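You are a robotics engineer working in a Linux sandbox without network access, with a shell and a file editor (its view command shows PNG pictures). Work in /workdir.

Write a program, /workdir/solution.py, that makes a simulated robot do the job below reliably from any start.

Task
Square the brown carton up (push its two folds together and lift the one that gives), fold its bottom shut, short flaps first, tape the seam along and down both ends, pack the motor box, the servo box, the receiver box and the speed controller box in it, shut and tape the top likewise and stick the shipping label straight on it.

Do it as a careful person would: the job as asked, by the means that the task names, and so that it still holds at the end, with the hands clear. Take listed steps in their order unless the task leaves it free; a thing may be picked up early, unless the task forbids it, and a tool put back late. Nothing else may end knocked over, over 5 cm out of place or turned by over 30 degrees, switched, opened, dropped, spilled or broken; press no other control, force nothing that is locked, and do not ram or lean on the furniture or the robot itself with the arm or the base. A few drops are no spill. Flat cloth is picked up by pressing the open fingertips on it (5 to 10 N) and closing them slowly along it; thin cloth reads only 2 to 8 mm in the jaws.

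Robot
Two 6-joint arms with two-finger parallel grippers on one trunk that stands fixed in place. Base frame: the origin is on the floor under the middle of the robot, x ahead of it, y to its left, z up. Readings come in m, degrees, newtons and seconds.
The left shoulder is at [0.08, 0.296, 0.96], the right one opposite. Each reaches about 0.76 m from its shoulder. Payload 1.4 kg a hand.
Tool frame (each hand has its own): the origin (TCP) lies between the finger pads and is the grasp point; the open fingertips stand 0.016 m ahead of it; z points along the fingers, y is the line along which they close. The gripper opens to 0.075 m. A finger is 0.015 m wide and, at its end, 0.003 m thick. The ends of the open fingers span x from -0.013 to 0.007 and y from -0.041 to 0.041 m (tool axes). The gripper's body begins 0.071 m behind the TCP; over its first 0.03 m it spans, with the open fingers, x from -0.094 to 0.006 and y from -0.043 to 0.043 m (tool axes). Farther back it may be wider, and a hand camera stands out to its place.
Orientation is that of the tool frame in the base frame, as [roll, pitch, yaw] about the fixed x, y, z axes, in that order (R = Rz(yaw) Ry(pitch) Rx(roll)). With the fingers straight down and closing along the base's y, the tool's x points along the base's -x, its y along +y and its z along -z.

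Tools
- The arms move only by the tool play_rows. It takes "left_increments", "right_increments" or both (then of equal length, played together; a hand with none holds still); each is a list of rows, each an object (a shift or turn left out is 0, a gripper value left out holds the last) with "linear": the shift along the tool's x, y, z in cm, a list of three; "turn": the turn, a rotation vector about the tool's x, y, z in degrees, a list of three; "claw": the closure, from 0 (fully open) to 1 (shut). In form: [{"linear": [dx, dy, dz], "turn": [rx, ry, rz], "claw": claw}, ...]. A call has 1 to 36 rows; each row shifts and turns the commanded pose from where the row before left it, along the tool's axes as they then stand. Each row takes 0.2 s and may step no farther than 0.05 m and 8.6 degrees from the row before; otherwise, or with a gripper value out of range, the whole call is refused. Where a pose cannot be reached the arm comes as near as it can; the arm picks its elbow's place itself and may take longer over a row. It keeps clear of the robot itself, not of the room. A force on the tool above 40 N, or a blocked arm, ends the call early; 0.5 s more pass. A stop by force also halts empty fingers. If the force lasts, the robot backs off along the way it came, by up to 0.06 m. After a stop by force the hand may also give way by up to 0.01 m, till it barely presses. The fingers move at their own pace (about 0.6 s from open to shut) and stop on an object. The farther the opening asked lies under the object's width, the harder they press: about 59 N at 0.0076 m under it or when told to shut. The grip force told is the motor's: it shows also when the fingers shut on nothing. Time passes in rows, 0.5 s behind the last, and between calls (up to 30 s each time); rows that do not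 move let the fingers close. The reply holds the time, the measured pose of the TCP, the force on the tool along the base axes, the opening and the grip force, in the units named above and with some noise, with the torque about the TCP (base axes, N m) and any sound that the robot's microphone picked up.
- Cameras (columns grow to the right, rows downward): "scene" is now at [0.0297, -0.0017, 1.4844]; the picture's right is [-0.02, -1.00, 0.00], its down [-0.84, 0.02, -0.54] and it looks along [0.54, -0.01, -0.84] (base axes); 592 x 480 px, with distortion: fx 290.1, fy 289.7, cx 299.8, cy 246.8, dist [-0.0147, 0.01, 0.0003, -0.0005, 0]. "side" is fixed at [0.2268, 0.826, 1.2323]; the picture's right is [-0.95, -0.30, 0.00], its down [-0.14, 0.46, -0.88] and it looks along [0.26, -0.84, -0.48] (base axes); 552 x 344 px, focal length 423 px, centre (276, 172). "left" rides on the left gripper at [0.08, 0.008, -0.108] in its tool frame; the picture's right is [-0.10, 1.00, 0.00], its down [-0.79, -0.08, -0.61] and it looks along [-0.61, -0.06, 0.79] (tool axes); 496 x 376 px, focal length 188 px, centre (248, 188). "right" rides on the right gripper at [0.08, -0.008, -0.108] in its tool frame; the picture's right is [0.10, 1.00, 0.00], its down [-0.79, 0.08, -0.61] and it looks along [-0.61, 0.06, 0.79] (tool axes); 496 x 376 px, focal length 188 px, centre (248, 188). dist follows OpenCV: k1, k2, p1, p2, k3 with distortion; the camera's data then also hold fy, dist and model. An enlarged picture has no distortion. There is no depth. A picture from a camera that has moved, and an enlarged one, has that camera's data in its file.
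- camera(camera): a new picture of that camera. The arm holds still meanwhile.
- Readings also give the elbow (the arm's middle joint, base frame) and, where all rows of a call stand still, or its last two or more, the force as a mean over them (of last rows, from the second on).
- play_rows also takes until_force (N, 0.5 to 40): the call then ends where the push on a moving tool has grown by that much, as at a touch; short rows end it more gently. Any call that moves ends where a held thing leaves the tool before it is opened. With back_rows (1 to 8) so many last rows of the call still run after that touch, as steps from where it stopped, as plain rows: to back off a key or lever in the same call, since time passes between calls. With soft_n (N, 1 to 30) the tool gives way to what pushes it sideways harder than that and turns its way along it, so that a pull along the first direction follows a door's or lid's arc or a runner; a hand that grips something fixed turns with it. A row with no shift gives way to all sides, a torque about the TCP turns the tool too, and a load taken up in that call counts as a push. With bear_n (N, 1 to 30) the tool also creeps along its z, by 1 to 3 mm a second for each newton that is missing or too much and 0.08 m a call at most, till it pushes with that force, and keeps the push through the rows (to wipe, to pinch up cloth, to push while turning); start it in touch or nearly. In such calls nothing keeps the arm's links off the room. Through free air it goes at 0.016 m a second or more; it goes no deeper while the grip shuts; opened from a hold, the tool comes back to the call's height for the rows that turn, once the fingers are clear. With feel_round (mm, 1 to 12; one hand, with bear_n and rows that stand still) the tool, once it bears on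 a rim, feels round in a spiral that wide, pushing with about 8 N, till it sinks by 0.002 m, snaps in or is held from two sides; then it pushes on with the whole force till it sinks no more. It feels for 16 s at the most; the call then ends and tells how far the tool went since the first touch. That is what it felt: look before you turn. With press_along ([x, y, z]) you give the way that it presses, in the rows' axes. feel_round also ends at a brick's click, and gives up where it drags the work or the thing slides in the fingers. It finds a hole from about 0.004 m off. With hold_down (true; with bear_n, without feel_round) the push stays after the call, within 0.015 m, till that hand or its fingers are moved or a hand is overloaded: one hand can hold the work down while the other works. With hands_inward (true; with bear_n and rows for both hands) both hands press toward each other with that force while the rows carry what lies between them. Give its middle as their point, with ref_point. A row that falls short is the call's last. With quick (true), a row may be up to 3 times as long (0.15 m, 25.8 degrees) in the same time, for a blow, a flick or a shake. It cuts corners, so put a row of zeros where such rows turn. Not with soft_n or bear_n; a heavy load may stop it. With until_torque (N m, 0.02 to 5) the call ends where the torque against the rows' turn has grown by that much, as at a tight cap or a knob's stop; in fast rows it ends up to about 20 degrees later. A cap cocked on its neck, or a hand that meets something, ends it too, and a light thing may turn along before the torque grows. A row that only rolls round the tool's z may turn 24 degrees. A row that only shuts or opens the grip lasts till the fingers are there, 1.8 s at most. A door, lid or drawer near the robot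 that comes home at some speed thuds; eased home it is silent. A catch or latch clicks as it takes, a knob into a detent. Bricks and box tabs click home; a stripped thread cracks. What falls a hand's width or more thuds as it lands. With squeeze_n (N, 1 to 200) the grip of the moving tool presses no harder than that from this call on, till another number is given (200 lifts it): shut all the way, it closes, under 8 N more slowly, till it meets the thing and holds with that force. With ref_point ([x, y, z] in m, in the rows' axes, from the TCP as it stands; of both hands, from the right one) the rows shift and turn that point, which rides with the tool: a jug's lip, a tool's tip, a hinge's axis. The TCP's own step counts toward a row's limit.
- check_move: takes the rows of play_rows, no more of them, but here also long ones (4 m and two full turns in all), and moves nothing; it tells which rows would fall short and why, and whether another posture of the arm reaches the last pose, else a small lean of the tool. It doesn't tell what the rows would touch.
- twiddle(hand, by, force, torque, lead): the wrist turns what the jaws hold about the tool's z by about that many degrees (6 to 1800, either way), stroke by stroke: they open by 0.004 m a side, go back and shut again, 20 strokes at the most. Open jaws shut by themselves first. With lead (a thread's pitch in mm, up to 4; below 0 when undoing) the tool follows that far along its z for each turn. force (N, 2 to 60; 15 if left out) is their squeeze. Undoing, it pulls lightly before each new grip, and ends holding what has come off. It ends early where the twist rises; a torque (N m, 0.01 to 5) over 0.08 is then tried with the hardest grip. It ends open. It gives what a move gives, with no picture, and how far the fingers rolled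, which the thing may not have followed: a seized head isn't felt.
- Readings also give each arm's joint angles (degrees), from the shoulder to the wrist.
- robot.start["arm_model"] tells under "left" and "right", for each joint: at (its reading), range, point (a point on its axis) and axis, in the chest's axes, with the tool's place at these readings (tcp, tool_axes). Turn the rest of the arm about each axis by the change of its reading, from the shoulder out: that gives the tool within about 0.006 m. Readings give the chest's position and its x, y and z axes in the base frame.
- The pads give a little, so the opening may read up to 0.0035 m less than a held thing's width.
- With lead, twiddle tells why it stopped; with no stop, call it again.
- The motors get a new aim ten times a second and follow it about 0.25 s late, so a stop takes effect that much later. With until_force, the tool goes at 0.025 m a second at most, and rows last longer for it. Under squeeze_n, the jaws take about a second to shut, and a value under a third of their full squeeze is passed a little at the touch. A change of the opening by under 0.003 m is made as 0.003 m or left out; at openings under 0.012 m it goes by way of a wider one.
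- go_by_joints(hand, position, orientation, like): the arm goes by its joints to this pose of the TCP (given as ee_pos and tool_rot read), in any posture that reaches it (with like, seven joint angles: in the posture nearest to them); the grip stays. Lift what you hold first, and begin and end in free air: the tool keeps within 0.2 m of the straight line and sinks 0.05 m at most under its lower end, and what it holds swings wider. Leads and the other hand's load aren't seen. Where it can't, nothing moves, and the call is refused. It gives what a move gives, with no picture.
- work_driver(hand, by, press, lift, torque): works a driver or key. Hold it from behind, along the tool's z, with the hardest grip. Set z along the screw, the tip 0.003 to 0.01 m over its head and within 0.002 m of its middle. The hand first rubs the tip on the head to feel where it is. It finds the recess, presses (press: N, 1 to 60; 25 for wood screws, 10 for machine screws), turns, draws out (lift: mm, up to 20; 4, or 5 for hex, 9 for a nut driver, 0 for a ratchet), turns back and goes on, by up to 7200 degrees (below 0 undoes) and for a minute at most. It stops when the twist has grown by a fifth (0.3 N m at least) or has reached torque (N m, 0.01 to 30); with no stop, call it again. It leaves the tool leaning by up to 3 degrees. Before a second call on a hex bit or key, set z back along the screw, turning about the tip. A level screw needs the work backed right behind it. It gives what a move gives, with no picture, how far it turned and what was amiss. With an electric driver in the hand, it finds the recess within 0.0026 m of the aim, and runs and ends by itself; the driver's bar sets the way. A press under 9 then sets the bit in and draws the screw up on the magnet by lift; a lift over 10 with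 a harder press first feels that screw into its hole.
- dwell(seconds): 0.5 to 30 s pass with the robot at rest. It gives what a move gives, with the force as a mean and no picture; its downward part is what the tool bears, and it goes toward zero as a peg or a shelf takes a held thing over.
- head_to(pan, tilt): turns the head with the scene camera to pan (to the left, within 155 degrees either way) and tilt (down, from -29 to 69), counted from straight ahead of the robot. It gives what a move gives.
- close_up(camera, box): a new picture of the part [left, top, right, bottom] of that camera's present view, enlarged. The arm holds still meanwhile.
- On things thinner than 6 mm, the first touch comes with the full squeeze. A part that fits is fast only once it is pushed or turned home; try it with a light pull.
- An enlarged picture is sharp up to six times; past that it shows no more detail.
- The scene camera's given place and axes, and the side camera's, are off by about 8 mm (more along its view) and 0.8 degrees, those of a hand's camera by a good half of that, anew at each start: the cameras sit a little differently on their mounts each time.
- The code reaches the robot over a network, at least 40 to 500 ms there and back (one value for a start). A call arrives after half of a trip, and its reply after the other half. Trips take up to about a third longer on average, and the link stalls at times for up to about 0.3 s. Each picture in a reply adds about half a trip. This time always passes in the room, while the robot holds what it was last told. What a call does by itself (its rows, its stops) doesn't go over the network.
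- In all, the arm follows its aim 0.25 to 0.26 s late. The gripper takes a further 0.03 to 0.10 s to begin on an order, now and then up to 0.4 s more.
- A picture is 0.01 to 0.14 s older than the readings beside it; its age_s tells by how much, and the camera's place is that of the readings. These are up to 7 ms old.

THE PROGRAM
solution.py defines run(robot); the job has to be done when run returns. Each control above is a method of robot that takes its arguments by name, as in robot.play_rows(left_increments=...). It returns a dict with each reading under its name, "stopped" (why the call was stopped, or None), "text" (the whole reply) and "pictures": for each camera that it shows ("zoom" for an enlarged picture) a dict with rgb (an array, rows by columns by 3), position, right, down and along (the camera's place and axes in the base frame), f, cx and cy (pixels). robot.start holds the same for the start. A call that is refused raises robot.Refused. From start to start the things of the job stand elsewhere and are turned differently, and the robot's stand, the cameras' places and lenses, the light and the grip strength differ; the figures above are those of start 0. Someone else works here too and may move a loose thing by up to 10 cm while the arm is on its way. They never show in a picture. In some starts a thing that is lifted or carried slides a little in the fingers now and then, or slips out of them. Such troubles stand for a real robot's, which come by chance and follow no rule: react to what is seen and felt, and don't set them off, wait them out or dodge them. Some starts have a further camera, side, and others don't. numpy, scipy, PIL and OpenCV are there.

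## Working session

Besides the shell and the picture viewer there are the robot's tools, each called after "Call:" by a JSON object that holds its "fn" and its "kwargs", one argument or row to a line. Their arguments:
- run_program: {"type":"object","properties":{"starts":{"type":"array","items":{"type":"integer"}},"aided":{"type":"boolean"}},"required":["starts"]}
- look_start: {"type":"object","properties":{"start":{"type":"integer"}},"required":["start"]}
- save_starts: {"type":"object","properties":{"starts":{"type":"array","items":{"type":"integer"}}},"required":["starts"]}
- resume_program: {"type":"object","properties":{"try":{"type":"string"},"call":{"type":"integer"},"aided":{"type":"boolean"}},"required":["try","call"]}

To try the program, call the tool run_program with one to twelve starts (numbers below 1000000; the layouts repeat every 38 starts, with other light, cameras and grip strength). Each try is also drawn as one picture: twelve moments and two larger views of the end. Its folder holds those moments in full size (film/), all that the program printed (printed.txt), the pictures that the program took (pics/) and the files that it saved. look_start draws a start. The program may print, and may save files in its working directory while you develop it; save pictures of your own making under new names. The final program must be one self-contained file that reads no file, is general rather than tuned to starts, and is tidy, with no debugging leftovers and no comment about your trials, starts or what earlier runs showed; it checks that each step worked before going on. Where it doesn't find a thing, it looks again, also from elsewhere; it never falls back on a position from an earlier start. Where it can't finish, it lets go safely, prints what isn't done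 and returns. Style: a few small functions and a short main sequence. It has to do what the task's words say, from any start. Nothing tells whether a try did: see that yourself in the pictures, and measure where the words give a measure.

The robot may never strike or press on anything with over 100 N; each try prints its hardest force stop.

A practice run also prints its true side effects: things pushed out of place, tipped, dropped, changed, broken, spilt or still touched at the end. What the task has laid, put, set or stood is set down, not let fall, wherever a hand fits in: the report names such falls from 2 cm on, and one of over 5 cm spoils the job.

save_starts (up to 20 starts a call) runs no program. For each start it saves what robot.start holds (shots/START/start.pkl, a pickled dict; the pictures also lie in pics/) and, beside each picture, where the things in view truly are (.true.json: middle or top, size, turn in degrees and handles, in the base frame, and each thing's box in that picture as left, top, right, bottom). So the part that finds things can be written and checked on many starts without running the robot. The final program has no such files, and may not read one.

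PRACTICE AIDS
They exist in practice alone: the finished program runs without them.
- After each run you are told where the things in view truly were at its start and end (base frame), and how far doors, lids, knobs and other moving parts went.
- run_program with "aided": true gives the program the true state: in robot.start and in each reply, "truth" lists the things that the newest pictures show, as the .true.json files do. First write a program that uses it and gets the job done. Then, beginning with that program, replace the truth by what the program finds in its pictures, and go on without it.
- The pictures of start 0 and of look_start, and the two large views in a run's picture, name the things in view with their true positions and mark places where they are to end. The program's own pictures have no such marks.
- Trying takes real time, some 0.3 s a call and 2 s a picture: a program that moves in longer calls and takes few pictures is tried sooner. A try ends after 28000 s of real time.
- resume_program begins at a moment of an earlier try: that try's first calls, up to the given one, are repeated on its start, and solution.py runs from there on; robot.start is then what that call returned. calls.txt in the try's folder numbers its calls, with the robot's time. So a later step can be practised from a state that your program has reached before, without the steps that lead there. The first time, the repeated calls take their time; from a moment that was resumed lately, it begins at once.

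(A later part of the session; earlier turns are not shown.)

Call:
{"fn": "run_program", "kwargs": {
  "starts": [4,8,16,17,18,20,21,22],
  "aided": true
}}

```text
start 4: the program ran to its end; ended at 1838 s after 706 calls; force stops 0; side effects: none; picture: runs/126_start4/film.png
truly, at the start (base frame, m): brown carton middle [0.496, 0.144, 0.722], turned -124.0 degrees; motor box middle [0.397, -0.259, 0.739], turned 49.0 degrees; brown carton inside top [0.459, 0.169, 0.798], turned -124.0 degrees; servo box middle [0.309, -0.24, 0.735], turned -89.0 degrees; receiver box middle [0.536, -0.251, 0.732], turned 135.0 degrees; speed controller box middle [0.35, -0.136, 0.734], turned -28.0 degrees; shipping label middle [0.58, 0.413, 0.795], turned -105.0 degrees; brown carton front bottom flap middle [0.422, 0.194, 0.722], turned to 0.0 degrees (shut 90.0, open 0.0); brown carton left bottom flap middle [0.442, 0.217, 0.728], turned to 0.0 degrees (shut 90.0, open 0.0); brown carton back bottom flap middle [0.338, 0.07, 0.731], turned to 0.0 degrees (shut 90.0, open 0.0); brown carton right bottom flap middle [0.324, 0.043, 0.724], turned to -0.0 degrees (shut 90.0, open 0.0); brown carton left wall middle [0.513, 0.169, 0.728], turned to 2.0 degrees (shut 90.0, open 0.0); brown carton right wall middle [0.395, -0.005, 0.724], turned to 2.0 degrees (shut 90.0, open 0.0); brown carton back wall middle [0.412, 0.02, 0.731], turned to 178.0 degrees (shut 90.0, open 0.0); brown carton back top flap middle [0.485, -0.029, 0.731], turned to 0.0 degrees (shut 90.0, open 0.0); brown carton left top flap middle [0.583, 0.122, 0.728], turned to 0.0 degrees (shut 90.0, open 0.0)
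truly, at the end (base frame, m): brown carton middle [0.47, 0.019, 0.772], turned -147.0 degrees; motor box middle [0.439, 0.051, 0.744], turned 33.0 degrees; brown carton inside top [0.428, 0.083, 0.728], turned -147.0 degrees; servo box middle [0.501, 0.094, 0.742], turned 32.0 degrees; receiver box middle [0.374, 0.086, 0.739], turned -146.0 degrees; speed controller box middle [0.459, 0.138, 0.741], turned 33.0 degrees; shipping label middle [0.402, 0.097, 0.825], turned -58.0 degrees; hexacopter third motor middle [0.462, -0.669, 1.048], turned to -0.0 degrees (shut 0.0, open 360.0)
truly, parts that move: brown carton front bottom flap turns from 90 (shut) to 0 (open) degrees: 0 at the start, -0.2 to 90.3 on the way, 90 at the end; brown carton left bottom flap turns from 90 (shut) to 0 (open) degrees: 0 at the start, 0 to 145.3 on the way, 89.7 at the end; brown carton back bottom flap turns from 90 (shut) to 0 (open) degrees: 0 at the start, -1.1 to 90.3 on the way, 90 at the end; brown carton right bottom flap turns from 90 (shut) to 0 (open) degrees: -0 at the start, -0 to 143.4 on the way, 89.7 at the end; brown carton left wall turns from 90 (shut) to 0 (open) degrees: 2 at the start, 2 to 135 on the way, 90.8 at the end; brown carton right wall turns from 90 (shut) to 0 (open) degrees: 2 at the start, 2 to 135 on the way, 90.8 at the end; brown carton back wall turns from 90 (shut) to 0 (open) degrees: 178 at the start, 45 to 178 on the way, 89.2 at the end; brown carton back top flap turns from 90 (shut) to 0 (open) degrees: 0 at the start, -21.7 to 90.3 on the way, 90.3 at the end

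start 8: the program ran to its end; ended at 1897 s after 721 calls; force stops 0; side effects: none; picture: runs/126_start8/film.png
truly, at the start (base frame, m): brown carton middle [0.464, 0.112, 0.722], turned -74.0 degrees; motor box middle [0.388, -0.332, 0.739], turned 112.0 degrees; brown carton inside top [0.421, 0.1, 0.798], turned -74.0 degrees; servo box middle [0.34, -0.089, 0.735], turned 87.0 degrees; receiver box middle [0.351, -0.216, 0.732], turned -48.0 degrees; speed controller box middle [0.587, -0.183, 0.734], turned 1.0 degrees; shipping label middle [0.543, 0.324, 0.795], turned -90.0 degrees; brown carton left bottom flap middle [0.374, 0.118, 0.728], turned to 0.0 degrees (shut 90.0, open 0.0); brown carton front bottom flap middle [0.379, 0.088, 0.722], turned to 0.0 degrees (shut 90.0, open 0.0); brown carton left wall middle [0.456, 0.141, 0.728], turned to 2.0 degrees (shut 90.0, open 0.0); brown carton back bottom flap middle [0.42, -0.056, 0.731], turned to 0.0 degrees (shut 90.0, open 0.0); brown carton left top flap middle [0.537, 0.165, 0.728], turned to 0.0 degrees (shut 90.0, open 0.0); brown carton front top flap middle [0.549, 0.137, 0.722], turned to 0.0 degrees (shut 90.0, open 0.0); brown carton back wall middle [0.506, -0.032, 0.731], turned to 178.0 degrees (shut 90.0, open 0.0); label feeder middle [0.569, 0.324, 0.757], turned -90.0 degrees; brown carton back top flap middle [0.591, -0.007, 0.731], turned to 0.0 degrees (shut 90.0, open 0.0)
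truly, at the end (base frame, m): brown carton middle [0.49, 0.015, 0.772], turned -141.0 degrees; motor box middle [0.449, 0.036, 0.745], turned -142.0 degrees; brown carton inside top [0.442, 0.075, 0.728], turned -141.0 degrees; servo box middle [0.51, 0.092, 0.742], turned 38.0 degrees; receiver box middle [0.387, 0.072, 0.739], turned 40.0 degrees; speed controller box middle [0.468, 0.134, 0.741], turned 38.0 degrees; shipping label middle [0.419, 0.089, 0.825], turned -53.0 degrees; hexacopter third motor middle [0.462, -0.769, 1.048], turned to -0.0 degrees (shut 0.0, open 360.0)
truly, parts that move: brown carton left bottom flap turns from 90 (shut) to 0 (open) degrees: 0 at the start, 0 to 145.1 on the way, 89.7 at the end; brown carton front bottom flap turns from 90 (shut) to 0 (open) degrees: 0 at the start, 0 to 90.3 on the way, 90 at the end; brown carton left wall turns from 90 (shut) to 0 (open) degrees: 2 at the start, 2 to 135 on the way, 90.4 at the end; brown carton back bottom flap turns from 90 (shut) to 0 (open) degrees: 0 at the start, -1.3 to 90.3 on the way, 90 at the end; brown carton left top flap turns from 90 (shut) to 0 (open) degrees: 0 at the start, -106.1 to 139.8 on the way, 90 at the end; brown carton front top flap turns from 90 (shut) to 0 (open) degrees: 0 at the start, -29.8 to 90.3 on the way, 90.2 at the end; brown carton back wall turns from 90 (shut) to 0 (open) degrees: 178 at the start, 45 to 178 on the way, 89.6 at the end; brown carton back top flap turns from 90 (shut) to 0 (open) degrees: 0 at the start, -22.3 to 90.3 on the way, 90.3 at the end
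Once more, since the speed controller box is not in the fingers.
Once more, since the speed controller box has been moved.
Once more, since the speed controller box has been moved.

start 16: the program ran to its end; ended at 1832 s after 781 calls; force stops 0; side effects: none; picture: runs/126_start16/film.png
truly, at the start (base frame, m): brown carton middle [0.425, 0.285, 0.722], turned -90.0 degrees; motor box middle [0.38, -0.246, 0.739], turned 86.0 degrees; brown carton inside top [0.38, 0.285, 0.798], turned -90.0 degrees; servo box middle [0.366, -0.129, 0.735], turned -169.0 degrees; receiver box middle [0.476, -0.243, 0.732], turned -78.0 degrees; speed controller box middle [0.602, 0.076, 0.734], turned 78.0 degrees; shipping label middle [0.56, 0.48, 0.795], turned -90.0 degrees; brown carton left bottom flap middle [0.34, 0.315, 0.728], turned to 0.0 degrees (shut 90.0, open 0.0); brown carton front bottom flap middle [0.336, 0.285, 0.722], turned to 0.0 degrees (shut 90.0, open 0.0); brown carton left wall middle [0.425, 0.315, 0.728], turned to 2.0 degrees (shut 90.0, open 0.0); brown carton back bottom flap middle [0.336, 0.135, 0.731], turned to 0.0 degrees (shut 90.0, open 0.0); brown carton back wall middle [0.425, 0.135, 0.731], turned to 178.0 degrees (shut 90.0, open 0.0); brown carton left top flap middle [0.51, 0.315, 0.728], turned to 0.0 degrees (shut 90.0, open 0.0); brown carton front top flap middle [0.514, 0.285, 0.722], turned to 0.0 degrees (shut 90.0, open 0.0); brown carton right wall middle [0.425, 0.105, 0.724], turned to 2.0 degrees (shut 90.0, open 0.0); brown carton back top flap middle [0.514, 0.135, 0.731], turned to 0.0 degrees (shut 90.0, open 0.0)
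truly, at the end (base frame, m): brown carton middle [0.488, 0.024, 0.772], turned -141.0 degrees; motor box middle [0.448, 0.046, 0.745], turned -140.0 degrees; brown carton inside top [0.439, 0.084, 0.728], turned -141.0 degrees; servo box middle [0.509, 0.099, 0.742], turned -141.0 degrees; speed controller box middle [0.447, 0.128, 0.741], turned 40.0 degrees; shipping label middle [0.422, 0.095, 0.825], turned -50.0 degrees
truly, parts that move: brown carton left bottom flap turns from 90 (shut) to 0 (open) degrees: 0 at the start, 0 to 145.3 on the way, 89.7 at the end; brown carton front bottom flap turns from 90 (shut) to 0 (open) degrees: 0 at the start, -1.5 to 90.3 on the way, 90 at the end; brown carton left wall turns from 90 (shut) to 0 (open) degrees: 2 at the start, 2 to 135 on the way, 90.6 at the end; brown carton back bottom flap turns from 90 (shut) to 0 (open) degrees: 0 at the start, -1.5 to 90.3 on the way, 90 at the end; brown carton back wall turns from 90 (shut) to 0 (open) degrees: 178 at the start, 45 to 178 on the way, 89.4 at the end; brown carton left top flap turns from 90 (shut) to 0 (open) degrees: 0 at the start, -103.6 to 140.3 on the way, 90 at the end; brown carton front top flap turns from 90 (shut) to 0 (open) degrees: 0 at the start, -26.3 to 90.3 on the way, 90.2 at the end; brown carton right wall turns from 90 (shut) to 0 (open) degrees: 2 at the start, 2 to 92.4 on the way, 90.6 at the end

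start 17: the program ran to its end; ended at 1134 s after 389 calls; force stops 0; side effects: none; picture: runs/126_start17/film.png
truly, at the start (base frame, m): brown carton middle [0.473, 0.007, 0.722], turned -80.0 degrees; motor box middle [0.577, -0.337, 0.739], turned -8.0 degrees; brown carton inside top [0.429, 0.0, 0.798], turned -80.0 degrees; servo box middle [0.404, -0.349, 0.735], turned -104.0 degrees; receiver box middle [0.496, -0.348, 0.732], turned 93.0 degrees; speed controller box middle [0.395, -0.457, 0.734], turned -178.0 degrees; shipping label middle [0.588, 0.27, 0.795], turned -89.0 degrees; red tape gun middle [0.518, 0.459, 0.749], turned -8.0 degrees; label feeder middle [0.614, 0.271, 0.757], turned -89.0 degrees; brown carton right bottom flap middle [0.42, -0.185, 0.724], turned to -0.0 degrees (shut 90.0, open 0.0)
truly, at the end (base frame, m): brown carton middle [-0.157, 0.581, 0.004], turned 81.0 degrees; motor box middle [0.577, -0.337, 0.739], turned -8.0 degrees; servo box middle [0.288, -0.341, 0.735], turned 139.0 degrees; receiver box middle [0.289, -0.449, 0.732], turned 117.0 degrees; speed controller box middle [0.395, -0.457, 0.734], turned -178.0 degrees; shipping label middle [0.588, 0.27, 0.795], turned -89.0 degrees; red tape gun middle [0.34, 0.491, 0.749], turned 97.0 degrees
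truly, parts that move: brown carton right bottom flap turns from 90 (shut) to 0 (open) degrees: -0 at the start, -0.4 to 143 on the way, 89.9 at the end; brown carton left wall turns from 90 (shut) to 0 (open) degrees: 2 at the start, 2 to 135 on the way, 90.8 at the end; brown carton left top flap turns from 90 (shut) to 0 (open) degrees: 0 at the start, -106.4 to 0 on the way, -41.9 at the end; brown carton left bottom flap turns from 90 (shut) to 0 (open) degrees: 0 at the start, -1.3 to 143.4 on the way, 89.9 at the end; brown carton front top flap turns from 90 (shut) to 0 (open) degrees: 0 at the start, -24.5 to 8.5 on the way, -12.2 at the end; brown carton front bottom flap turns from 90 (shut) to 0 (open) degrees: 0 at the start, 0 to 90.3 on the way, 90.2 at the end; brown carton back wall turns from 90 (shut) to 0 (open) degrees: 178 at the start, 45 to 178 on the way, 89.2 at the end; brown carton back top flap turns from 90 (shut) to 0 (open) degrees: 0 at the start, -21.8 to 1.9 on the way, -9.2 at the end
Once more, since the right hand cannot reach [0.62 0.03 0.94].
Once more, since the right hand cannot reach [0.62 0.03 0.94].
Once more, since the right hand cannot reach [0.62 0.03 0.94].
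Once more, since the right hand cannot reach [0.62 0.03 0.94].
Once more, since the right hand cannot reach [0.62 0.03 0.94].
FAILED in pack call 389 File "solution.py", line 2090, in run | File "solution.py", line 1881, in pack | File "solution.py", line 995, in persist | raise Trouble(what) | <run_path>.Trouble: the speed controller box does not get into the carton

start 18: the program ran to its end; ended at 1724 s after 662 calls; force stops 0; side effects: none; picture: runs/126_start18/film.png
truly, at the start (base frame, m): motor box middle [0.262, -0.347, 0.739], turned 161.0 degrees; brown carton inside top [0.433, 0.083, 0.798], turned -120.0 degrees; servo box middle [0.404, -0.328, 0.735], turned 38.0 degrees; receiver box middle [0.561, -0.202, 0.732], turned 162.0 degrees; speed controller box middle [0.287, -0.235, 0.734], turned -137.0 degrees; shipping label middle [0.505, 0.312, 0.795], turned -104.0 degrees; brown carton left bottom flap middle [0.413, 0.129, 0.728], turned to 0.0 degrees (shut 90.0, open 0.0); brown carton front bottom flap middle [0.395, 0.105, 0.722], turned to 0.0 degrees (shut 90.0, open 0.0); brown carton right bottom flap middle [0.307, -0.053, 0.724], turned to -0.0 degrees (shut 90.0, open 0.0); brown carton back bottom flap middle [0.319, -0.025, 0.731], turned to 0.0 degrees (shut 90.0, open 0.0); brown carton back wall middle [0.396, -0.069, 0.731], turned to 178.0 degrees (shut 90.0, open 0.0); brown carton left wall middle [0.486, 0.086, 0.728], turned to 2.0 degrees (shut 90.0, open 0.0); brown carton back top flap middle [0.473, -0.114, 0.731], turned to 0.0 degrees (shut 90.0, open 0.0); brown carton left top flap middle [0.56, 0.043, 0.728], turned to 0.0 degrees (shut 90.0, open 0.0); label feeder middle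 [0.53, 0.306, 0.757], turned -104.0 degrees; brown carton front top flap middle [0.548, 0.015, 0.722], turned to 0.0 degrees (shut 90.0, open 0.0)
truly, at the end (base frame, m): brown carton middle [0.494, -0.003, 0.772], turned -142.0 degrees; motor box middle [0.451, 0.018, 0.745], turned -141.0 degrees; brown carton inside top [0.446, 0.057, 0.728], turned -142.0 degrees; servo box middle [0.513, 0.067, 0.742], turned 39.0 degrees; receiver box middle [0.389, 0.049, 0.739], turned -141.0 degrees; speed controller box middle [0.467, 0.109, 0.741], turned -142.0 degrees; shipping label middle [0.428, 0.07, 0.826], turned -52.0 degrees; hexacopter third motor middle [0.412, -0.769, 1.048], turned to -0.0 degrees (shut 0.0, open 360.0)
truly, parts that move: brown carton left bottom flap turns from 90 (shut) to 0 (open) degrees: 0 at the start, 0 to 144.7 on the way, 89.7 at the end; brown carton front bottom flap turns from 90 (shut) to 0 (open) degrees: 0 at the start, 0 to 90.3 on the way, 90 at the end; brown carton right bottom flap turns from 90 (shut) to 0 (open) degrees: -0 at the start, -0.3 to 144 on the way, 89.7 at the end; brown carton back bottom flap turns from 90 (shut) to 0 (open) degrees: 0 at the start, -0.5 to 90.3 on the way, 90 at the end; brown carton back wall turns from 90 (shut) to 0 (open) degrees: 178 at the start, 45 to 178 on the way, 89.8 at the end; brown carton left wall turns from 90 (shut) to 0 (open) degrees: 2 at the start, 2 to 135 on the way, 90.2 at the end; brown carton back top flap turns from 90 (shut) to 0 (open) degrees: 0 at the start, -21.7 to 90.3 on the way, 90.3 at the end; brown carton left top flap turns from 90 (shut) to 0 (open) degrees: 0 at the start, -109.3 to 141.1 on the way, 90 at the end

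start 20: the program ran to its end; ended at 1830 s after 736 calls; force stops 0; side effects: none; picture: runs/126_start20/film.png
truly, at the start (base frame, m): brown carton middle [0.411, 0.139, 0.722], turned -104.0 degrees; motor box middle [0.352, -0.34, 0.739], turned 156.0 degrees; brown carton inside top [0.368, 0.15, 0.798], turned -104.0 degrees; servo box middle [0.319, -0.19, 0.735], turned -159.0 degrees; receiver box middle [0.582, -0.322, 0.732], turned -143.0 degrees; speed controller box middle [0.448, -0.204, 0.734], turned -46.0 degrees; shipping label middle [0.554, 0.314, 0.795], turned -94.0 degrees; brown carton left bottom flap middle [0.336, 0.189, 0.728], turned to 0.0 degrees (shut 90.0, open 0.0); brown carton front bottom flap middle [0.325, 0.161, 0.722], turned to 0.0 degrees (shut 90.0, open 0.0); brown carton left wall middle [0.418, 0.168, 0.728], turned to 2.0 degrees (shut 90.0, open 0.0); brown carton back bottom flap middle [0.288, 0.015, 0.731], turned to 0.0 degrees (shut 90.0, open 0.0); brown carton right bottom flap middle [0.285, -0.015, 0.724], turned to -0.0 degrees (shut 90.0, open 0.0); brown carton back wall middle [0.374, -0.006, 0.731], turned to 178.0 degrees (shut 90.0, open 0.0); brown carton left top flap middle [0.501, 0.147, 0.728], turned to 0.0 degrees (shut 90.0, open 0.0); brown carton right wall middle [0.367, -0.036, 0.724], turned to 2.0 degrees (shut 90.0, open 0.0); brown carton front top flap middle [0.497, 0.117, 0.722], turned to 0.0 degrees (shut 90.0, open 0.0)
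truly, at the end (base frame, m): brown carton middle [0.488, 0.012, 0.772], turned -142.0 degrees; motor box middle [0.447, 0.04, 0.745], turned -142.0 degrees; brown carton inside top [0.441, 0.073, 0.728], turned -142.0 degrees; servo box middle [0.506, 0.085, 0.742], turned -142.0 degrees; receiver box middle [0.382, 0.067, 0.739], turned -142.0 degrees; speed controller box middle [0.464, 0.129, 0.741], turned 38.0 degrees; shipping label middle [0.42, 0.08, 0.825], turned -50.0 degrees; hexacopter third motor middle [0.462, -0.769, 1.048], turned to -0.0 degrees (shut 0.0, open 360.0)
truly, parts that move: brown carton left bottom flap turns from 90 (shut) to 0 (open) degrees: 0 at the start, 0 to 146.1 on the way, 89.7 at the end; brown carton front bottom flap turns from 90 (shut) to 0 (open) degrees: 0 at the start, 0 to 90.3 on the way, 90 at the end; brown carton left wall turns from 90 (shut) to 0 (open) degrees: 2 at the start, 2 to 135.1 on the way, 90.6 at the end; brown carton back bottom flap turns from 90 (shut) to 0 (open) degrees: 0 at the start, -1.2 to 90.3 on the way, 90 at the end; brown carton right bottom flap turns from 90 (shut) to 0 (open) degrees: -0 at the start, -0 to 144 on the way, 89.7 at the end; brown carton back wall turns from 90 (shut) to 0 (open) degrees: 178 at the start, 45 to 178 on the way, 89.4 at the end; brown carton left top flap turns from 90 (shut) to 0 (open) degrees: 0 at the start, -106.8 to 139 on the way, 90 at the end; brown carton right wall turns from 90 (shut) to 0 (open) degrees: 2 at the start, 2 to 92.4 on the way, 90.6 at the end

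start 21: the program ran to its end; ended at 1769 s after 729 calls; force stops 0; side effects: none; picture: runs/126_start21/film.png
truly, at the start (base frame, m): brown carton middle [0.424, 0.228, 0.722], turned -75.0 degrees; motor box middle [0.452, -0.159, 0.739], turned -4.0 degrees; brown carton inside top [0.381, 0.217, 0.798], turned -75.0 degrees; servo box middle [0.336, -0.069, 0.735], turned -68.0 degrees; receiver box middle [0.492, -0.29, 0.732], turned -90.0 degrees; speed controller box middle [0.561, -0.075, 0.734], turned 139.0 degrees; shipping label middle [0.454, 0.422, 0.795], turned -86.0 degrees; brown carton left bottom flap middle [0.334, 0.236, 0.728], turned to 0.0 degrees (shut 90.0, open 0.0); brown carton front bottom flap middle [0.338, 0.206, 0.722], turned to 0.0 degrees (shut 90.0, open 0.0); brown carton left wall middle [0.416, 0.257, 0.728], turned to 2.0 degrees (shut 90.0, open 0.0); hexacopter third motor middle [0.462, -0.669, 1.048], turned to -0.0 degrees (shut 0.0, open 360.0); brown carton left top flap middle [0.498, 0.279, 0.728], turned to 0.0 degrees (shut 90.0, open 0.0); brown carton back bottom flap middle [0.376, 0.061, 0.731], turned to 0.0 degrees (shut 90.0, open 0.0); label feeder middle [0.479, 0.424, 0.757], turned -86.0 degrees; brown carton front top flap middle [0.51, 0.251, 0.722], turned to 0.0 degrees (shut 90.0, open 0.0); brown carton back wall middle [0.462, 0.083, 0.731], turned to 178.0 degrees (shut 90.0, open 0.0)
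truly, at the end (base frame, m): brown carton middle [0.486, 0.015, 0.772], turned -144.0 degrees; motor box middle [0.445, 0.042, 0.745], turned 36.0 degrees; brown carton inside top [0.44, 0.077, 0.728], turned -144.0 degrees; servo box middle [0.51, 0.087, 0.742], turned 36.0 degrees; receiver box middle [0.382, 0.074, 0.739], turned -143.0 degrees; speed controller box middle [0.466, 0.131, 0.741], turned -143.0 degrees; shipping label middle [0.419, 0.093, 0.826], turned -54.0 degrees; hexacopter third motor middle [0.462, -0.669, 1.048], turned to -0.0 degrees (shut 0.0, open 360.0)
truly, parts that move: brown carton left bottom flap turns from 90 (shut) to 0 (open) degrees: 0 at the start, 0 to 147.4 on the way, 89.7 at the end; brown carton front bottom flap turns from 90 (shut) to 0 (open) degrees: 0 at the start, -0.1 to 90.3 on the way, 90 at the end; brown carton left wall turns from 90 (shut) to 0 (open) degrees: 2 at the start, 2 to 135 on the way, 90.8 at the end; hexacopter third motor turns from 0 (shut) to 360 (open) degrees: -0 at the start, -0 to -0 on the way, -0 at the end; brown carton left top flap turns from 90 (shut) to 0 (open) degrees: 0 at the start, -103.2 to 139.9 on the way, 90 at the end; brown carton back bottom flap turns from 90 (shut) to 0 (open) degrees: 0 at the start, -1.1 to 90.3 on the way, 90 at the end; brown carton front top flap turns from 90 (shut) to 0 (open) degrees: 0 at the start, -23.1 to 90.3 on the way, 90.2 at the end; brown carton back wall turns from 90 (shut) to 0 (open) degrees: 178 at the start, 45 to 178 on the way, 89.2 at the end
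Once more, since the fold has not given.
Once more, since a hand was stopped.

start 22: the program ran to its end; ended at 1873 s after 661 calls; force stops 0; side effects: none; picture: runs/126_start22/film.png
truly, at the start (base frame, m): motor box middle [0.41, -0.378, 0.739], turned 68.0 degrees; brown carton inside top [0.457, 0.159, 0.798], turned -98.0 degrees; servo box middle [0.549, -0.306, 0.735], turned 40.0 degrees; receiver box middle [0.392, -0.283, 0.732], turned -147.0 degrees; speed controller box middle [0.395, -0.175, 0.734], turned -170.0 degrees; shipping label middle [0.639, 0.317, 0.795], turned -92.0 degrees; brown carton right bottom flap middle [0.392, -0.014, 0.724], turned to -0.0 degrees (shut 90.0, open 0.0); brown carton back bottom flap middle [0.392, 0.017, 0.731], turned to 0.0 degrees (shut 90.0, open 0.0); brown carton right wall middle [0.476, -0.025, 0.724], turned to 2.0 degrees (shut 90.0, open 0.0); brown carton back wall middle [0.48, 0.005, 0.731], turned to 178.0 degrees (shut 90.0, open 0.0); brown carton right top flap middle [0.561, -0.037, 0.724], turned to -0.0 degrees (shut 90.0, open 0.0); brown carton back top flap middle [0.568, -0.007, 0.731], turned to 0.0 degrees (shut 90.0, open 0.0); brown carton front bottom flap middle [0.413, 0.165, 0.722], turned to 0.0 degrees (shut 90.0, open 0.0); brown carton left bottom flap middle [0.421, 0.195, 0.728], turned to 0.0 degrees (shut 90.0, open 0.0); red tape gun middle [0.571, 0.482, 0.749], turned 8.0 degrees; brown carton left wall middle [0.505, 0.183, 0.728], turned to 2.0 degrees (shut 90.0, open 0.0)
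truly, at the end (base frame, m): brown carton middle [0.482, 0.016, 0.772], turned -144.0 degrees; motor box middle [0.44, 0.044, 0.745], turned 37.0 degrees; brown carton inside top [0.437, 0.078, 0.728], turned -144.0 degrees; servo box middle [0.501, 0.09, 0.742], turned 34.0 degrees; receiver box middle [0.378, 0.075, 0.739], turned -143.0 degrees; speed controller box middle [0.459, 0.135, 0.741], turned -145.0 degrees; shipping label middle [0.411, 0.081, 0.825], turned -54.0 degrees
truly, parts that move: brown carton right bottom flap turns from 90 (shut) to 0 (open) degrees: -0 at the start, -0.1 to 143.1 on the way, 89.7 at the end; brown carton back bottom flap turns from 90 (shut) to 0 (open) degrees: 0 at the start, -0.6 to 90.3 on the way, 90 at the end; brown carton right wall turns from 90 (shut) to 0 (open) degrees: 2 at the start, 2 to 135 on the way, 90.5 at the end; brown carton back wall turns from 90 (shut) to 0 (open) degrees: 178 at the start, 45 to 178 on the way, 89.5 at the end; brown carton right top flap turns from 90 (shut) to 0 (open) degrees: -0 at the start, -105.8 to 138.8 on the way, 90 at the end; brown carton back top flap turns from 90 (shut) to 0 (open) degrees: 0 at the start, -23.1 to 90.3 on the way, 90.3 at the end; brown carton front bottom flap turns from 90 (shut) to 0 (open) degrees: 0 at the start, 0 to 90.3 on the way, 90 at the end; brown carton left bottom flap turns from 90 (shut) to 0 (open) degrees: 0 at the start, -0.1 to 144.5 on the way, 89.7 at the end
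Once more, since the speed controller box is not in the fingers.
```

```bash
cd /workdir; wc -l src/*.py; cat runs/126_start17/log.txt | cut -c1-200 | tail -60; ls runs/126_start17 runs/126_start17/film
```

```text
   152 src/base.py
    85 src/body.py
   200 src/boxes.py
    33 src/carton.py
    76 src/dev.py
   119 src/dev_old.py
   368 src/fold.py
   130 src/harness.py
    90 src/label.py
   216 src/look.py
   191 src/rig.py
   295 src/see.py
    34 src/steps.py
   341 src/tape.py
    75 src/vision0.py
  2405 total
   #298 gun in hand 68 -18 10
   #298 carton r90 428 33 37 92 |  s0.12 err -1 0 1 1 1 flaps 88 90 90 90 ? ? ? 0
   #302 roller (-0.14, -0.04, -8) at -140 -4 -40 al -8 shift 0 3 gap 22
   #303 tape_seam heard: rip
   #303 roller (-0.116, -0.04, -8, 5) at -108 -2 -40 al -9 shift 0 4 gap 22
   #304 tape_seam heard: rip
   #304 roller (-0.092, 0.024, -6) at -78 3 24 al -6 shift 12 2 gap 22
   #305 roller (-0.088, 0.012, -6, 0, 2) at -74 2 15 al -6 shift 12 1 gap 22
   #306 tape_seam heard: rip
   #306 roller (-0.085, 0.012, -6, 0, 8) at -72 -1 12 al -6 shift 12 1 gap 22
   #307 roller (-0.063, 0.012, -2, 0, 8) at -55 0 12 al -2 shift 12 1 gap 22
   #308 tape_seam heard: rip
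   #309 tape_seam heard: rip, rip
   #309 roller (-0.005, 0.012, 8, 0, 8) at 2 -3 11 al 9 shift 12 3 gap 22
   #310 tape_seam heard: rip, rip
   #310 roller (0.055, 0.012, 25, 0, 8) at 61 -2 10 al 26 shift 12 5 gap 22
   #311 gun in hand 70 -24 8
   #311 carton r90 435 41 36 92 |  s0.10 err -2 0 1 0 1 flaps 90 90 90 90 ? 1 ? ?
   #314 tape_seam heard: rip
   #314 roller (0.085, 0.012, 47, 0, 2) at 102 5 10 al 46 shift 12 1 gap 22
   #315 tape_seam heard: rip
   #315 roller (0.112, -0.012299947739227247, 49) at 108 -2 7 al 53 shift 12 3 gap 22
   #316 roller (0.11800000000000001, -0.012299947739227247, 49) at 110 -2 8 al 54 shift 12 4 gap 22
   #317 roller (0.12400000000000001, -0.012299947739227247, 49) at 122 0 5 al 52 shift 12 4 gap 22
   #318 roller (0.13, -0.012299947739227247, 49) at 145 3 -13 al 48 shift 12 2 gap 22
   #320 tape_seam heard: rip
   #320 roller (0.12, -0.012, 52, -5) at 131 1 -11 al 52 shift 9 1 gap 22
   #321 tape_seam heard: rip
   #321 roller (0.12, -0.061, 55, -5) at 130 0 -61 al 55 shift 9 1 gap 22
   #322 roller (0.12, -0.061, 45, -5) at 129 0 -62 al 45 shift 9 2 gap 22
   #323 tape_seam heard: snap
   #323 roller (0.12, -0.061, 35, -5) at 132 2 -58 al 35 shift 9 0 gap 22
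   #324 roller (0.145, -0.055, 38) at 159 0 -55 al 37 shift 9 0 gap 22
   #332 note tape gun [0.3404 0.4889 0.749 ] [-144.  413. -311.] 62
   #334 carton r90 446 47 36 90 |  s0.12 err 1 2 1 0 ?
== 9 tape_seam done: call 338, clock 874, cpu 17
   #340 carton r90 446 47 36 90 |  s0.12 err 1 2 1 0 ?
   #350 carton r180 432 27 95 90 |  s0.18 err 2 2 0 0 ?
   #351 carton r180 432 29 95 92 |  s0.18 err 2 1 0 0 ?
   #360 carton r270 372 -1 93 92 |  s0.08 err 0 -2 0 0 ?
   #361 carton r270 372 1 93 90 |  s0.08 err 0 3 0 0 ?
   #362 carton r270 372 1 93 90 |  s0.08 err 0 3 0 0 ?
   #363 carton r270 372 1 93 90 |  s0.08 err 0 3 0 0 ?
== 10 turn_upright done: call 363, clock 962, cpu 39
   #364 carton r270 372 1 93 90 | 0 12 s0.09 err 0 3 0 0 ?
   #365 carton r270 372 1 93 90 | 0 15 s0.09 err 0 2 0 0 ?
   #374 carton r270 372 4 93 90 | -51 -60 s0.13 err 0 1 0 0 ?
== 11 spread_short_flaps done: call 374, clock 1058, cpu 24
   #375 carton r270 372 4 93 90 | 0 3 s0.15 err 0 1 0 0 ?
   #385 spread_long_flaps heard: thud, thud
   #387 carton r270 333 -17 89 86 | 15 3 s0.03 err 567 -595 768 8 ?
   #388 carton r270 331 -11 91 94 | 12 3 s0.02 err 565 -597 768 10 ?
   #389 carton r270 622 17 97 86 | -30 -15 s0.05 err 854 -549 768 16 ?
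== 12 spread_long_flaps done: call 389, clock 1113, cpu 88
Once more, since the right hand cannot reach [0.62 0.03 0.94].
Once more, since the right hand cannot reach [0.62 0.03 0.94].
Once more, since the right hand cannot reach [0.62 0.03 0.94].
Once more, since the right hand cannot reach [0.62 0.03 0.94].
Once more, since the right hand cannot reach [0.62 0.03 0.94].
FAILED in pack call 389 File "solution.py", line 2090, in run | File "solution.py", line 1881, in pack | File "solution.py", line 995, in persist | raise Trouble(what) | <run_path>.Trouble: the speed 
runs/126_start17:
album.pkl
calls.txt
film
film.png
log.txt
pics
printed.txt
snap01.pkl
snap02.pkl
snap03.pkl
snap04.pkl
snap05.pkl
snap06.pkl
snap07.pkl
snap08.pkl
snap09.pkl
snap10.pkl
snap11.pkl
snap12.pkl
solution.py

runs/126_start17/film:
00_0s.png
01_36s.png
02_70s.png
03_118s.png
04_193s.png
05_272s.png
06_345s.png
07_491s.png
08_680s.png
09_892s.png
10_996s.png
11_1134s.png
```

```bash
cd /workdir; cat src/base.py src/body.py
```

```text
import copy
import functools
import itertools

import numpy as np
import cv2
from scipy.optimize import least_squares, minimize
from scipy.spatial import cKDTree
from scipy.spatial.distance import cdist
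from scipy.spatial.transform import Rotation, Slerp

TABLE = 0.72
HANDS = ("left", "right")
OTHER = {"left": "right", "right": "left"}
SIDE = {"left": 1.0, "right": -1.0}
X, Y, Z = np.eye(3)
DOWN = np.diag([-1.0, 1.0, -1.0])
CUBE = np.array([(i, j, k) for i in (-1, 1) for j in (-1, 1) for k in (-1, 1)], float)
# name: half sizes, and colours as hue, its spread, least saturation and least brightness (orange turns yellow in glare)
BOXES = {"motor box": ((0.028, 0.026, 0.019), (221, 22, 0.3, 0.1)),
         "servo box": ((0.0375, 0.0225, 0.015), (358, 13, 0.45, 0.1)),
         "receiver box": ((0.040, 0.024, 0.012), (280, 35, 0.25, 0.1)),
         "speed controller box": ((0.045, 0.025, 0.014), (21, 10, 0.64, 0.46), (30, 9, 0.62, 0.97), (36, 9, 0.54, 0.99))}
# where each box goes in the carton (across and along), and how far from its middle it is held
SLOTS = {"speed controller box": (-0.031, 0.052, -0.016), "servo box": (0.031, 0.06, -0.017),
         "receiver box": (-0.031, -0.049, 0.027), "motor box": (0.031, -0.021, 0.011)}
LABEL = np.array([0.057, 0.038, 0.0])
FEEDER_TOP = 0.795
# the height of the upper long flaps' hinges, bottom up (roll 90) and upright (270)
HINGE = {90: 0.897, 270: 0.823}
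# the contrast under which an edge counts less, and what an edge costs that the picture does not show
FAINT, UNSEEN = 0.02, 0.06
# the tape gun, in axes at its roller: x from the handle to the roller, y toward the roll
HUB_PLACE = np.array([-0.105, 0.061, 0.0])
GUN_BLOCKS = np.array([((-0.105, 0.061, 0), (0.062, 0.062, 0.03)), ((-0.225, 0.033, 0), (0.062, 0.0105, 0.016)), ((-0.02, 0.02, 0), (0.04, 0.045, 0.03))])
GUN_BALLS = np.array([(0, 0, z, 0.014) for z in (-0.015, 0, 0.015)] + [(-0.04, 0.02, 0, 0.029)] + [(x, 0.033, 0, 0.02) for x in (-0.18, -0.22, -0.25, -0.28)]
                     + [(-0.105 + 0.035 * np.cos(t), 0.061 + 0.035 * np.sin(t), 0, 0.029) for t in np.arange(0, 6.2, 0.785)])
OPEN = 0.075
# the squeeze for the card boxes, which a full one would crush
GENTLE, FULL = 15, 200
TIP = np.array([0.0005, 0.0, 0.0155])
FINGER = np.array([(x, y, z) for xs, thick, z in (((-0.0048, 0.0058), 0.0021, 0.015), ((-0.0267, 0.006), 0.0066, -0.01))
                   for x in xs for y in (0.0004, 0.0004 + thick)])
STIFFNESS = np.array([350.0, 400, 350, 14, 14, 12])
FLEX = np.array([0, -0.055, -0.008, -0.5, 0, 0])
JOINT_LOW = np.array([-148.0, -88, 22, -88, 2, -118])
JOINT_HIGH = np.array([173.0, 118, 175, 88, 178, 118])
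CAMERA_DOUBT = np.array([0.6, 0.6, 0.6, 6, 6, 6])
ARM_DOUBT = np.array([0.7, 0.7, 0.7, 2.5, 2.5, 2.5, 8, 8, 8])
# a usual working posture, and how far the tool then lies from its reading, in millimetres
USUAL, USUAL_SHIFT = np.array([14.0, 43, 92, 45, 90, 14]), np.array([2.0, 0, -1])
# postures: out of the head camera's way, and those in which the fingertips stand out against the table
AWAY = np.array([-85.0, 0, 95, 80, 90, 0])
SHOWN = [(2, 44, 91, 38, 39, 53), (15, 57, 70, 75, 54, 14), (35, 34, 65, 72, 68, 1), (2, 47, 91, 54, 17, 7),
         (14, -13, 145, -6, 33, -61), (4, 6, 139, -16, 31, 41), (-1, 14, 149, -34, 23, 55), (14, 45, 71, 64, 83, 89),
         (79, 44, 83, 16, 168, -41), (75, 65, 62, 9, 157, -47), (59, 58, 109, -67, 143, -106), (71, 21, 139, -8, 163, -81)]


class Trouble(Exception):
    """A step could not be done."""


def sind(degrees):
    return np.sin(np.radians(degrees))


def cosd(degrees):
    return np.cos(np.radians(degrees))


def vec(*a):
    return np.array(a, float)


def unit(v):
    return np.asarray(v, float) / np.linalg.norm(v)


def rot(axis, degrees):
    return Rotation.from_rotvec(np.multiply.outer(np.radians(degrees), unit(axis))).as_matrix()


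def turn_of(R):
    return Rotation.from_matrix(R).as_rotvec(degrees=True)


def heading(v):
    return np.degrees(np.arctan2(v[1], v[0]))


def wrap(a, period=360.0):
    return (a + period / 2) % period - period / 2


def frame(z, x=None, y=None):
    """Tool orientation with the fingers along z and its x (or y) axis as near as possible to the one given."""
    z = unit(z)
    if x is None:
        x = np.cross(y, z)
    x = unit(x - (x @ z) * z)
    return np.column_stack([x, np.cross(z, x), z])


def leaning(toward, tilt, roll):
    """Tool orientation with the fingers down and the wrist tilted toward a compass direction."""
    return rot(rot(Z, toward) @ Y, tilt) @ rot(Z, roll) @ DOWN


def joints_for(hand, p, R):
    """The six joint angles for a tool pose; the arm is stretched out when it is too far."""
    s = SIDE[hand]
    w = p - 0.1663 * R[:, 2] - 0.044 * R[:, 0] - vec(0.06, 0.3 * s, 0.96)
    pan = np.degrees(np.arctan2(w[1], w[0]))
    local = rot(Z, -pan) @ R
    swing = np.degrees(np.arcsin(np.clip(local[1, 2], -1, 1)))
    pitch = np.arctan2(-local[2, 2], local[0, 2])
    rest = (rot(Y, np.degrees(pitch)) @ rot(Z, swing)).T @ local
    roll = np.degrees(np.arctan2(rest[2, 1], rest[1, 1]))
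    r, h = np.hypot(w[0], w[1]) - 0.02 - 0.074 * np.cos(pitch), w[2] + 0.074 * np.sin(pitch)
    upper, fore = 0.264, np.hypot(0.245, 0.06)
    bend = np.arccos(np.clip((r * r + h * h - upper ** 2 - fore ** 2) / (2 * upper * fore), -1, 1))
    shoulder = np.degrees(np.arctan2(r, h) - np.arctan2(fore * np.sin(bend), upper + fore * np.cos(bend)))
    elbow = np.degrees(bend + np.arctan2(0.06, 0.245))
    return vec(-s * pan, shoulder, elbow, np.degrees(pitch) - shoulder - elbow + 90, 90 + s * swing, -s * roll)


def margin(q):
    """Degrees left to the nearest limit of a joint."""
    return min((q - JOINT_LOW).min(), (JOINT_HIGH - q).min())


def leeway(postures):
    """The reach that the arm has left, a degree to a joint's limit counting as 4 mm."""
    return min(0.004 * margin(postures), 0.516 * (cosd(4) - cosd((postures[:, 2].min() - 13.8) / 2)))


def links(hand, q):
    """Origins and axes of the upper arm, the forearm, the wrist link and the tool, for one or many postures."""
    s, q = SIDE[hand], np.transpose(q)
    plane = rot(Z, -s * q[0])
    upper = plane @ rot(Y, q[1])
    fore = upper @ rot(Y, q[2] - 90)
    link = fore @ rot(Y, q[3])
    R = link @ rot(Z, s * (q[4] - 90)) @ rot(Y, 90) @ rot(Z, -s * q[5])
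    elbow = vec(0.06, 0.3 * s, 0.96) + plane @ (0.02 * X) + upper @ (0.264 * Z)
    knuckle = elbow + fore @ vec(0.245, 0, 0.06)
    wrist = knuckle + link @ (0.074 * X)
    return (elbow, upper), (knuckle, fore), (wrist, link), (wrist + R @ vec(0.044, 0, 0.1663), R)


def pose_at(hand, q):
    return links(hand, q)[-1]


LEVEL = np.eye(3)
TABLE_BLOCK = vec(0.6, 0.1, 0.36), LEVEL, vec(0.5, 0.8, 0.36)
FIXED = [(vec(0.04, 0, 0.5), LEVEL, vec(0.123, 0.44, 0.358)), (vec(-0.06, 0, 1.2), LEVEL, vec(0.04, 0.04, 0.4)),
         (vec(0.045, 0.3, 0.9), LEVEL, vec(0.062, 0.062, 0.052)), (vec(0.045, -0.3, 0.9), LEVEL, vec(0.062, 0.062, 0.052)),
         (vec(1.1, 0, 1.0), LEVEL, vec(0.2, 1.0, 0.5))]


def side_bench(front, right):
    """Blocks for the higher bench beyond the table's right edge and for what stands on it."""
    return [(vec(front + back + 0.4, right - aside - 0.4, (top + 0.87) / 2), LEVEL, vec(0.4, 0.4, (top - 0.87) / 2))
            for back, aside, top in ((0.175, 0.012, 0.93), (0.26, 0.02, 1.1), (0.16, 0.17, 1.5))]


UNKNOWN = [(vec(0.6, 0.1, 0.38), LEVEL, vec(0.45, 0.8, 0.385)), (vec(0.6, 0.5, 0.4), LEVEL, vec(0.28, 0.3, 0.4)),
           (vec(0.8, 0.05, 0.85), LEVEL, vec(0.18, 0.4, 0.13)), *side_bench(0.2, -0.38)]


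def arm_balls(hand, q, gap=0.0, load=()):
    """The arm in one or many postures as balls (x, y, z, radius), fingers first, with what it holds last."""
    tool = [(-0.003, y * (gap / 2 + 0.002), 0.010, 0.006) for y in (-1, 1)]
    tool += [(x, y * (gap / 2 + 0.003), z, 0.010) for y in (-1, 1)
             for x, z in ((-0.005, -0.008), (-0.004, -0.03), (-0.024, -0.03), (-0.004, -0.055), (-0.03, -0.055), (-0.052, -0.055))]
    tool += [(x, y, -0.086, 0.017) for x in (-0.011, -0.044, -0.077) for y in (-0.028, 0, 0.028)]
    tool += [(-0.044, 0, z, 0.033) for z in (-0.115, -0.14, -0.166)]
    tool += [(0.02, 0, -0.125, 0.008), (0.05, 0, -0.122, 0.008), (0.088, 0, -0.118, 0.02)]
    wrist = [(0, 0, 0.062, 0.038), (-0.04, 0, 0.045, 0.035), (-0.074, 0, 0, 0.045)]
    fore = [(-t, 0, 0, 0.04) for t in (0.05, 0.1, 0.15, 0.2)]
    upper = [(0, 0, 0, 0.05), (0, 0, -0.08, 0.045)]
    frames = links(hand, np.atleast_2d(q))
    balls = []
    for k, local in ((3, tool), (2, wrist), (1, fore), (0, upper), (3, load)):
        (p, R), local = frames[k], np.reshape(local, (-1, 4))
        middles = p[:, None] + local[:, :3] @ R.transpose(0, 2, 1)
        balls.append(np.concatenate([middles, np.broadcast_to(local[:, 3:], middles.shape[:2] + (1,))], axis=2))
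    return np.concatenate(balls, axis=1)


def clearance(balls, blocks, others=None):
    """For each posture, the least distance from its balls to any block (middle, axes, half sizes) or other ball."""
    least = np.ones(balls.shape[:-1])
    for middle, axes, half in blocks:
        out = np.abs((balls[..., :3] - middle) @ axes) - half
        least = np.minimum(least, np.linalg.norm(np.maximum(out, 0), axis=-1) + np.minimum(out.max(axis=-1), 0))
    if others is not None:
        apart = cdist(balls[..., :3].reshape(-1, 3), others[:, :3]) - others[:, 3]
        least = np.minimum(least, apart.min(axis=1).reshape(least.shape))
    return (least - balls[..., 3]).min(axis=-1)


def stride(a, b, step=2.0):
    return np.linspace(a, b, int(np.abs(b - a).max() / step) + 2)


def find_route(start, goal, room, keep=0.025):
    """Postures from start to goal, joined by straight lines in the joints, along which room(postures) stays clear."""
    ends = np.array([start, goal])
    tight = np.minimum(room(ends) - 0.002, keep)

    def free(a, b):
        way = stride(a, b)
        need = np.min([t + 0.0008 * np.abs(way - end).max(axis=1) for t, end in zip(tight, ends)], axis=0)
        return (room(way) >= np.minimum(need, keep)).all()
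    if free(start, goal):
        return [start, goal]
    dice = np.random.default_rng(0)
    trees = [[start]], [[goal]]
    for turn in range(1500):
        grown, other = trees[turn % 2], trees[1 - turn % 2]
        aim = np.clip(start + (goal - start) * dice.uniform() + dice.normal(0, 15 + turn / 25, 6), JOINT_LOW + 8, JOINT_HIGH - 8)
        way = min(grown, key=lambda w: np.linalg.norm(w[-1] - aim))
        aim = way[-1] + (aim - way[-1]) * min(1, 30 / np.linalg.norm(aim - way[-1]))
        if not free(way[-1], aim):
            continue
        grown.append(way + [aim])
        back = min(other, key=lambda w: np.linalg.norm(w[-1] - aim))
        if free(aim, back[-1]):
            way = (way + [aim] + back[::-1])[::1 - 2 * (turn % 2)]
            short, k = [start], 0
            while k < len(way) - 1:
                k = next(j for j in range(len(way) - 1, k, -1) if j == k + 1 or free(way[k], way[j]))
                short.append(way[k])
            return short
    raise Trouble("no free way for the arm")
```

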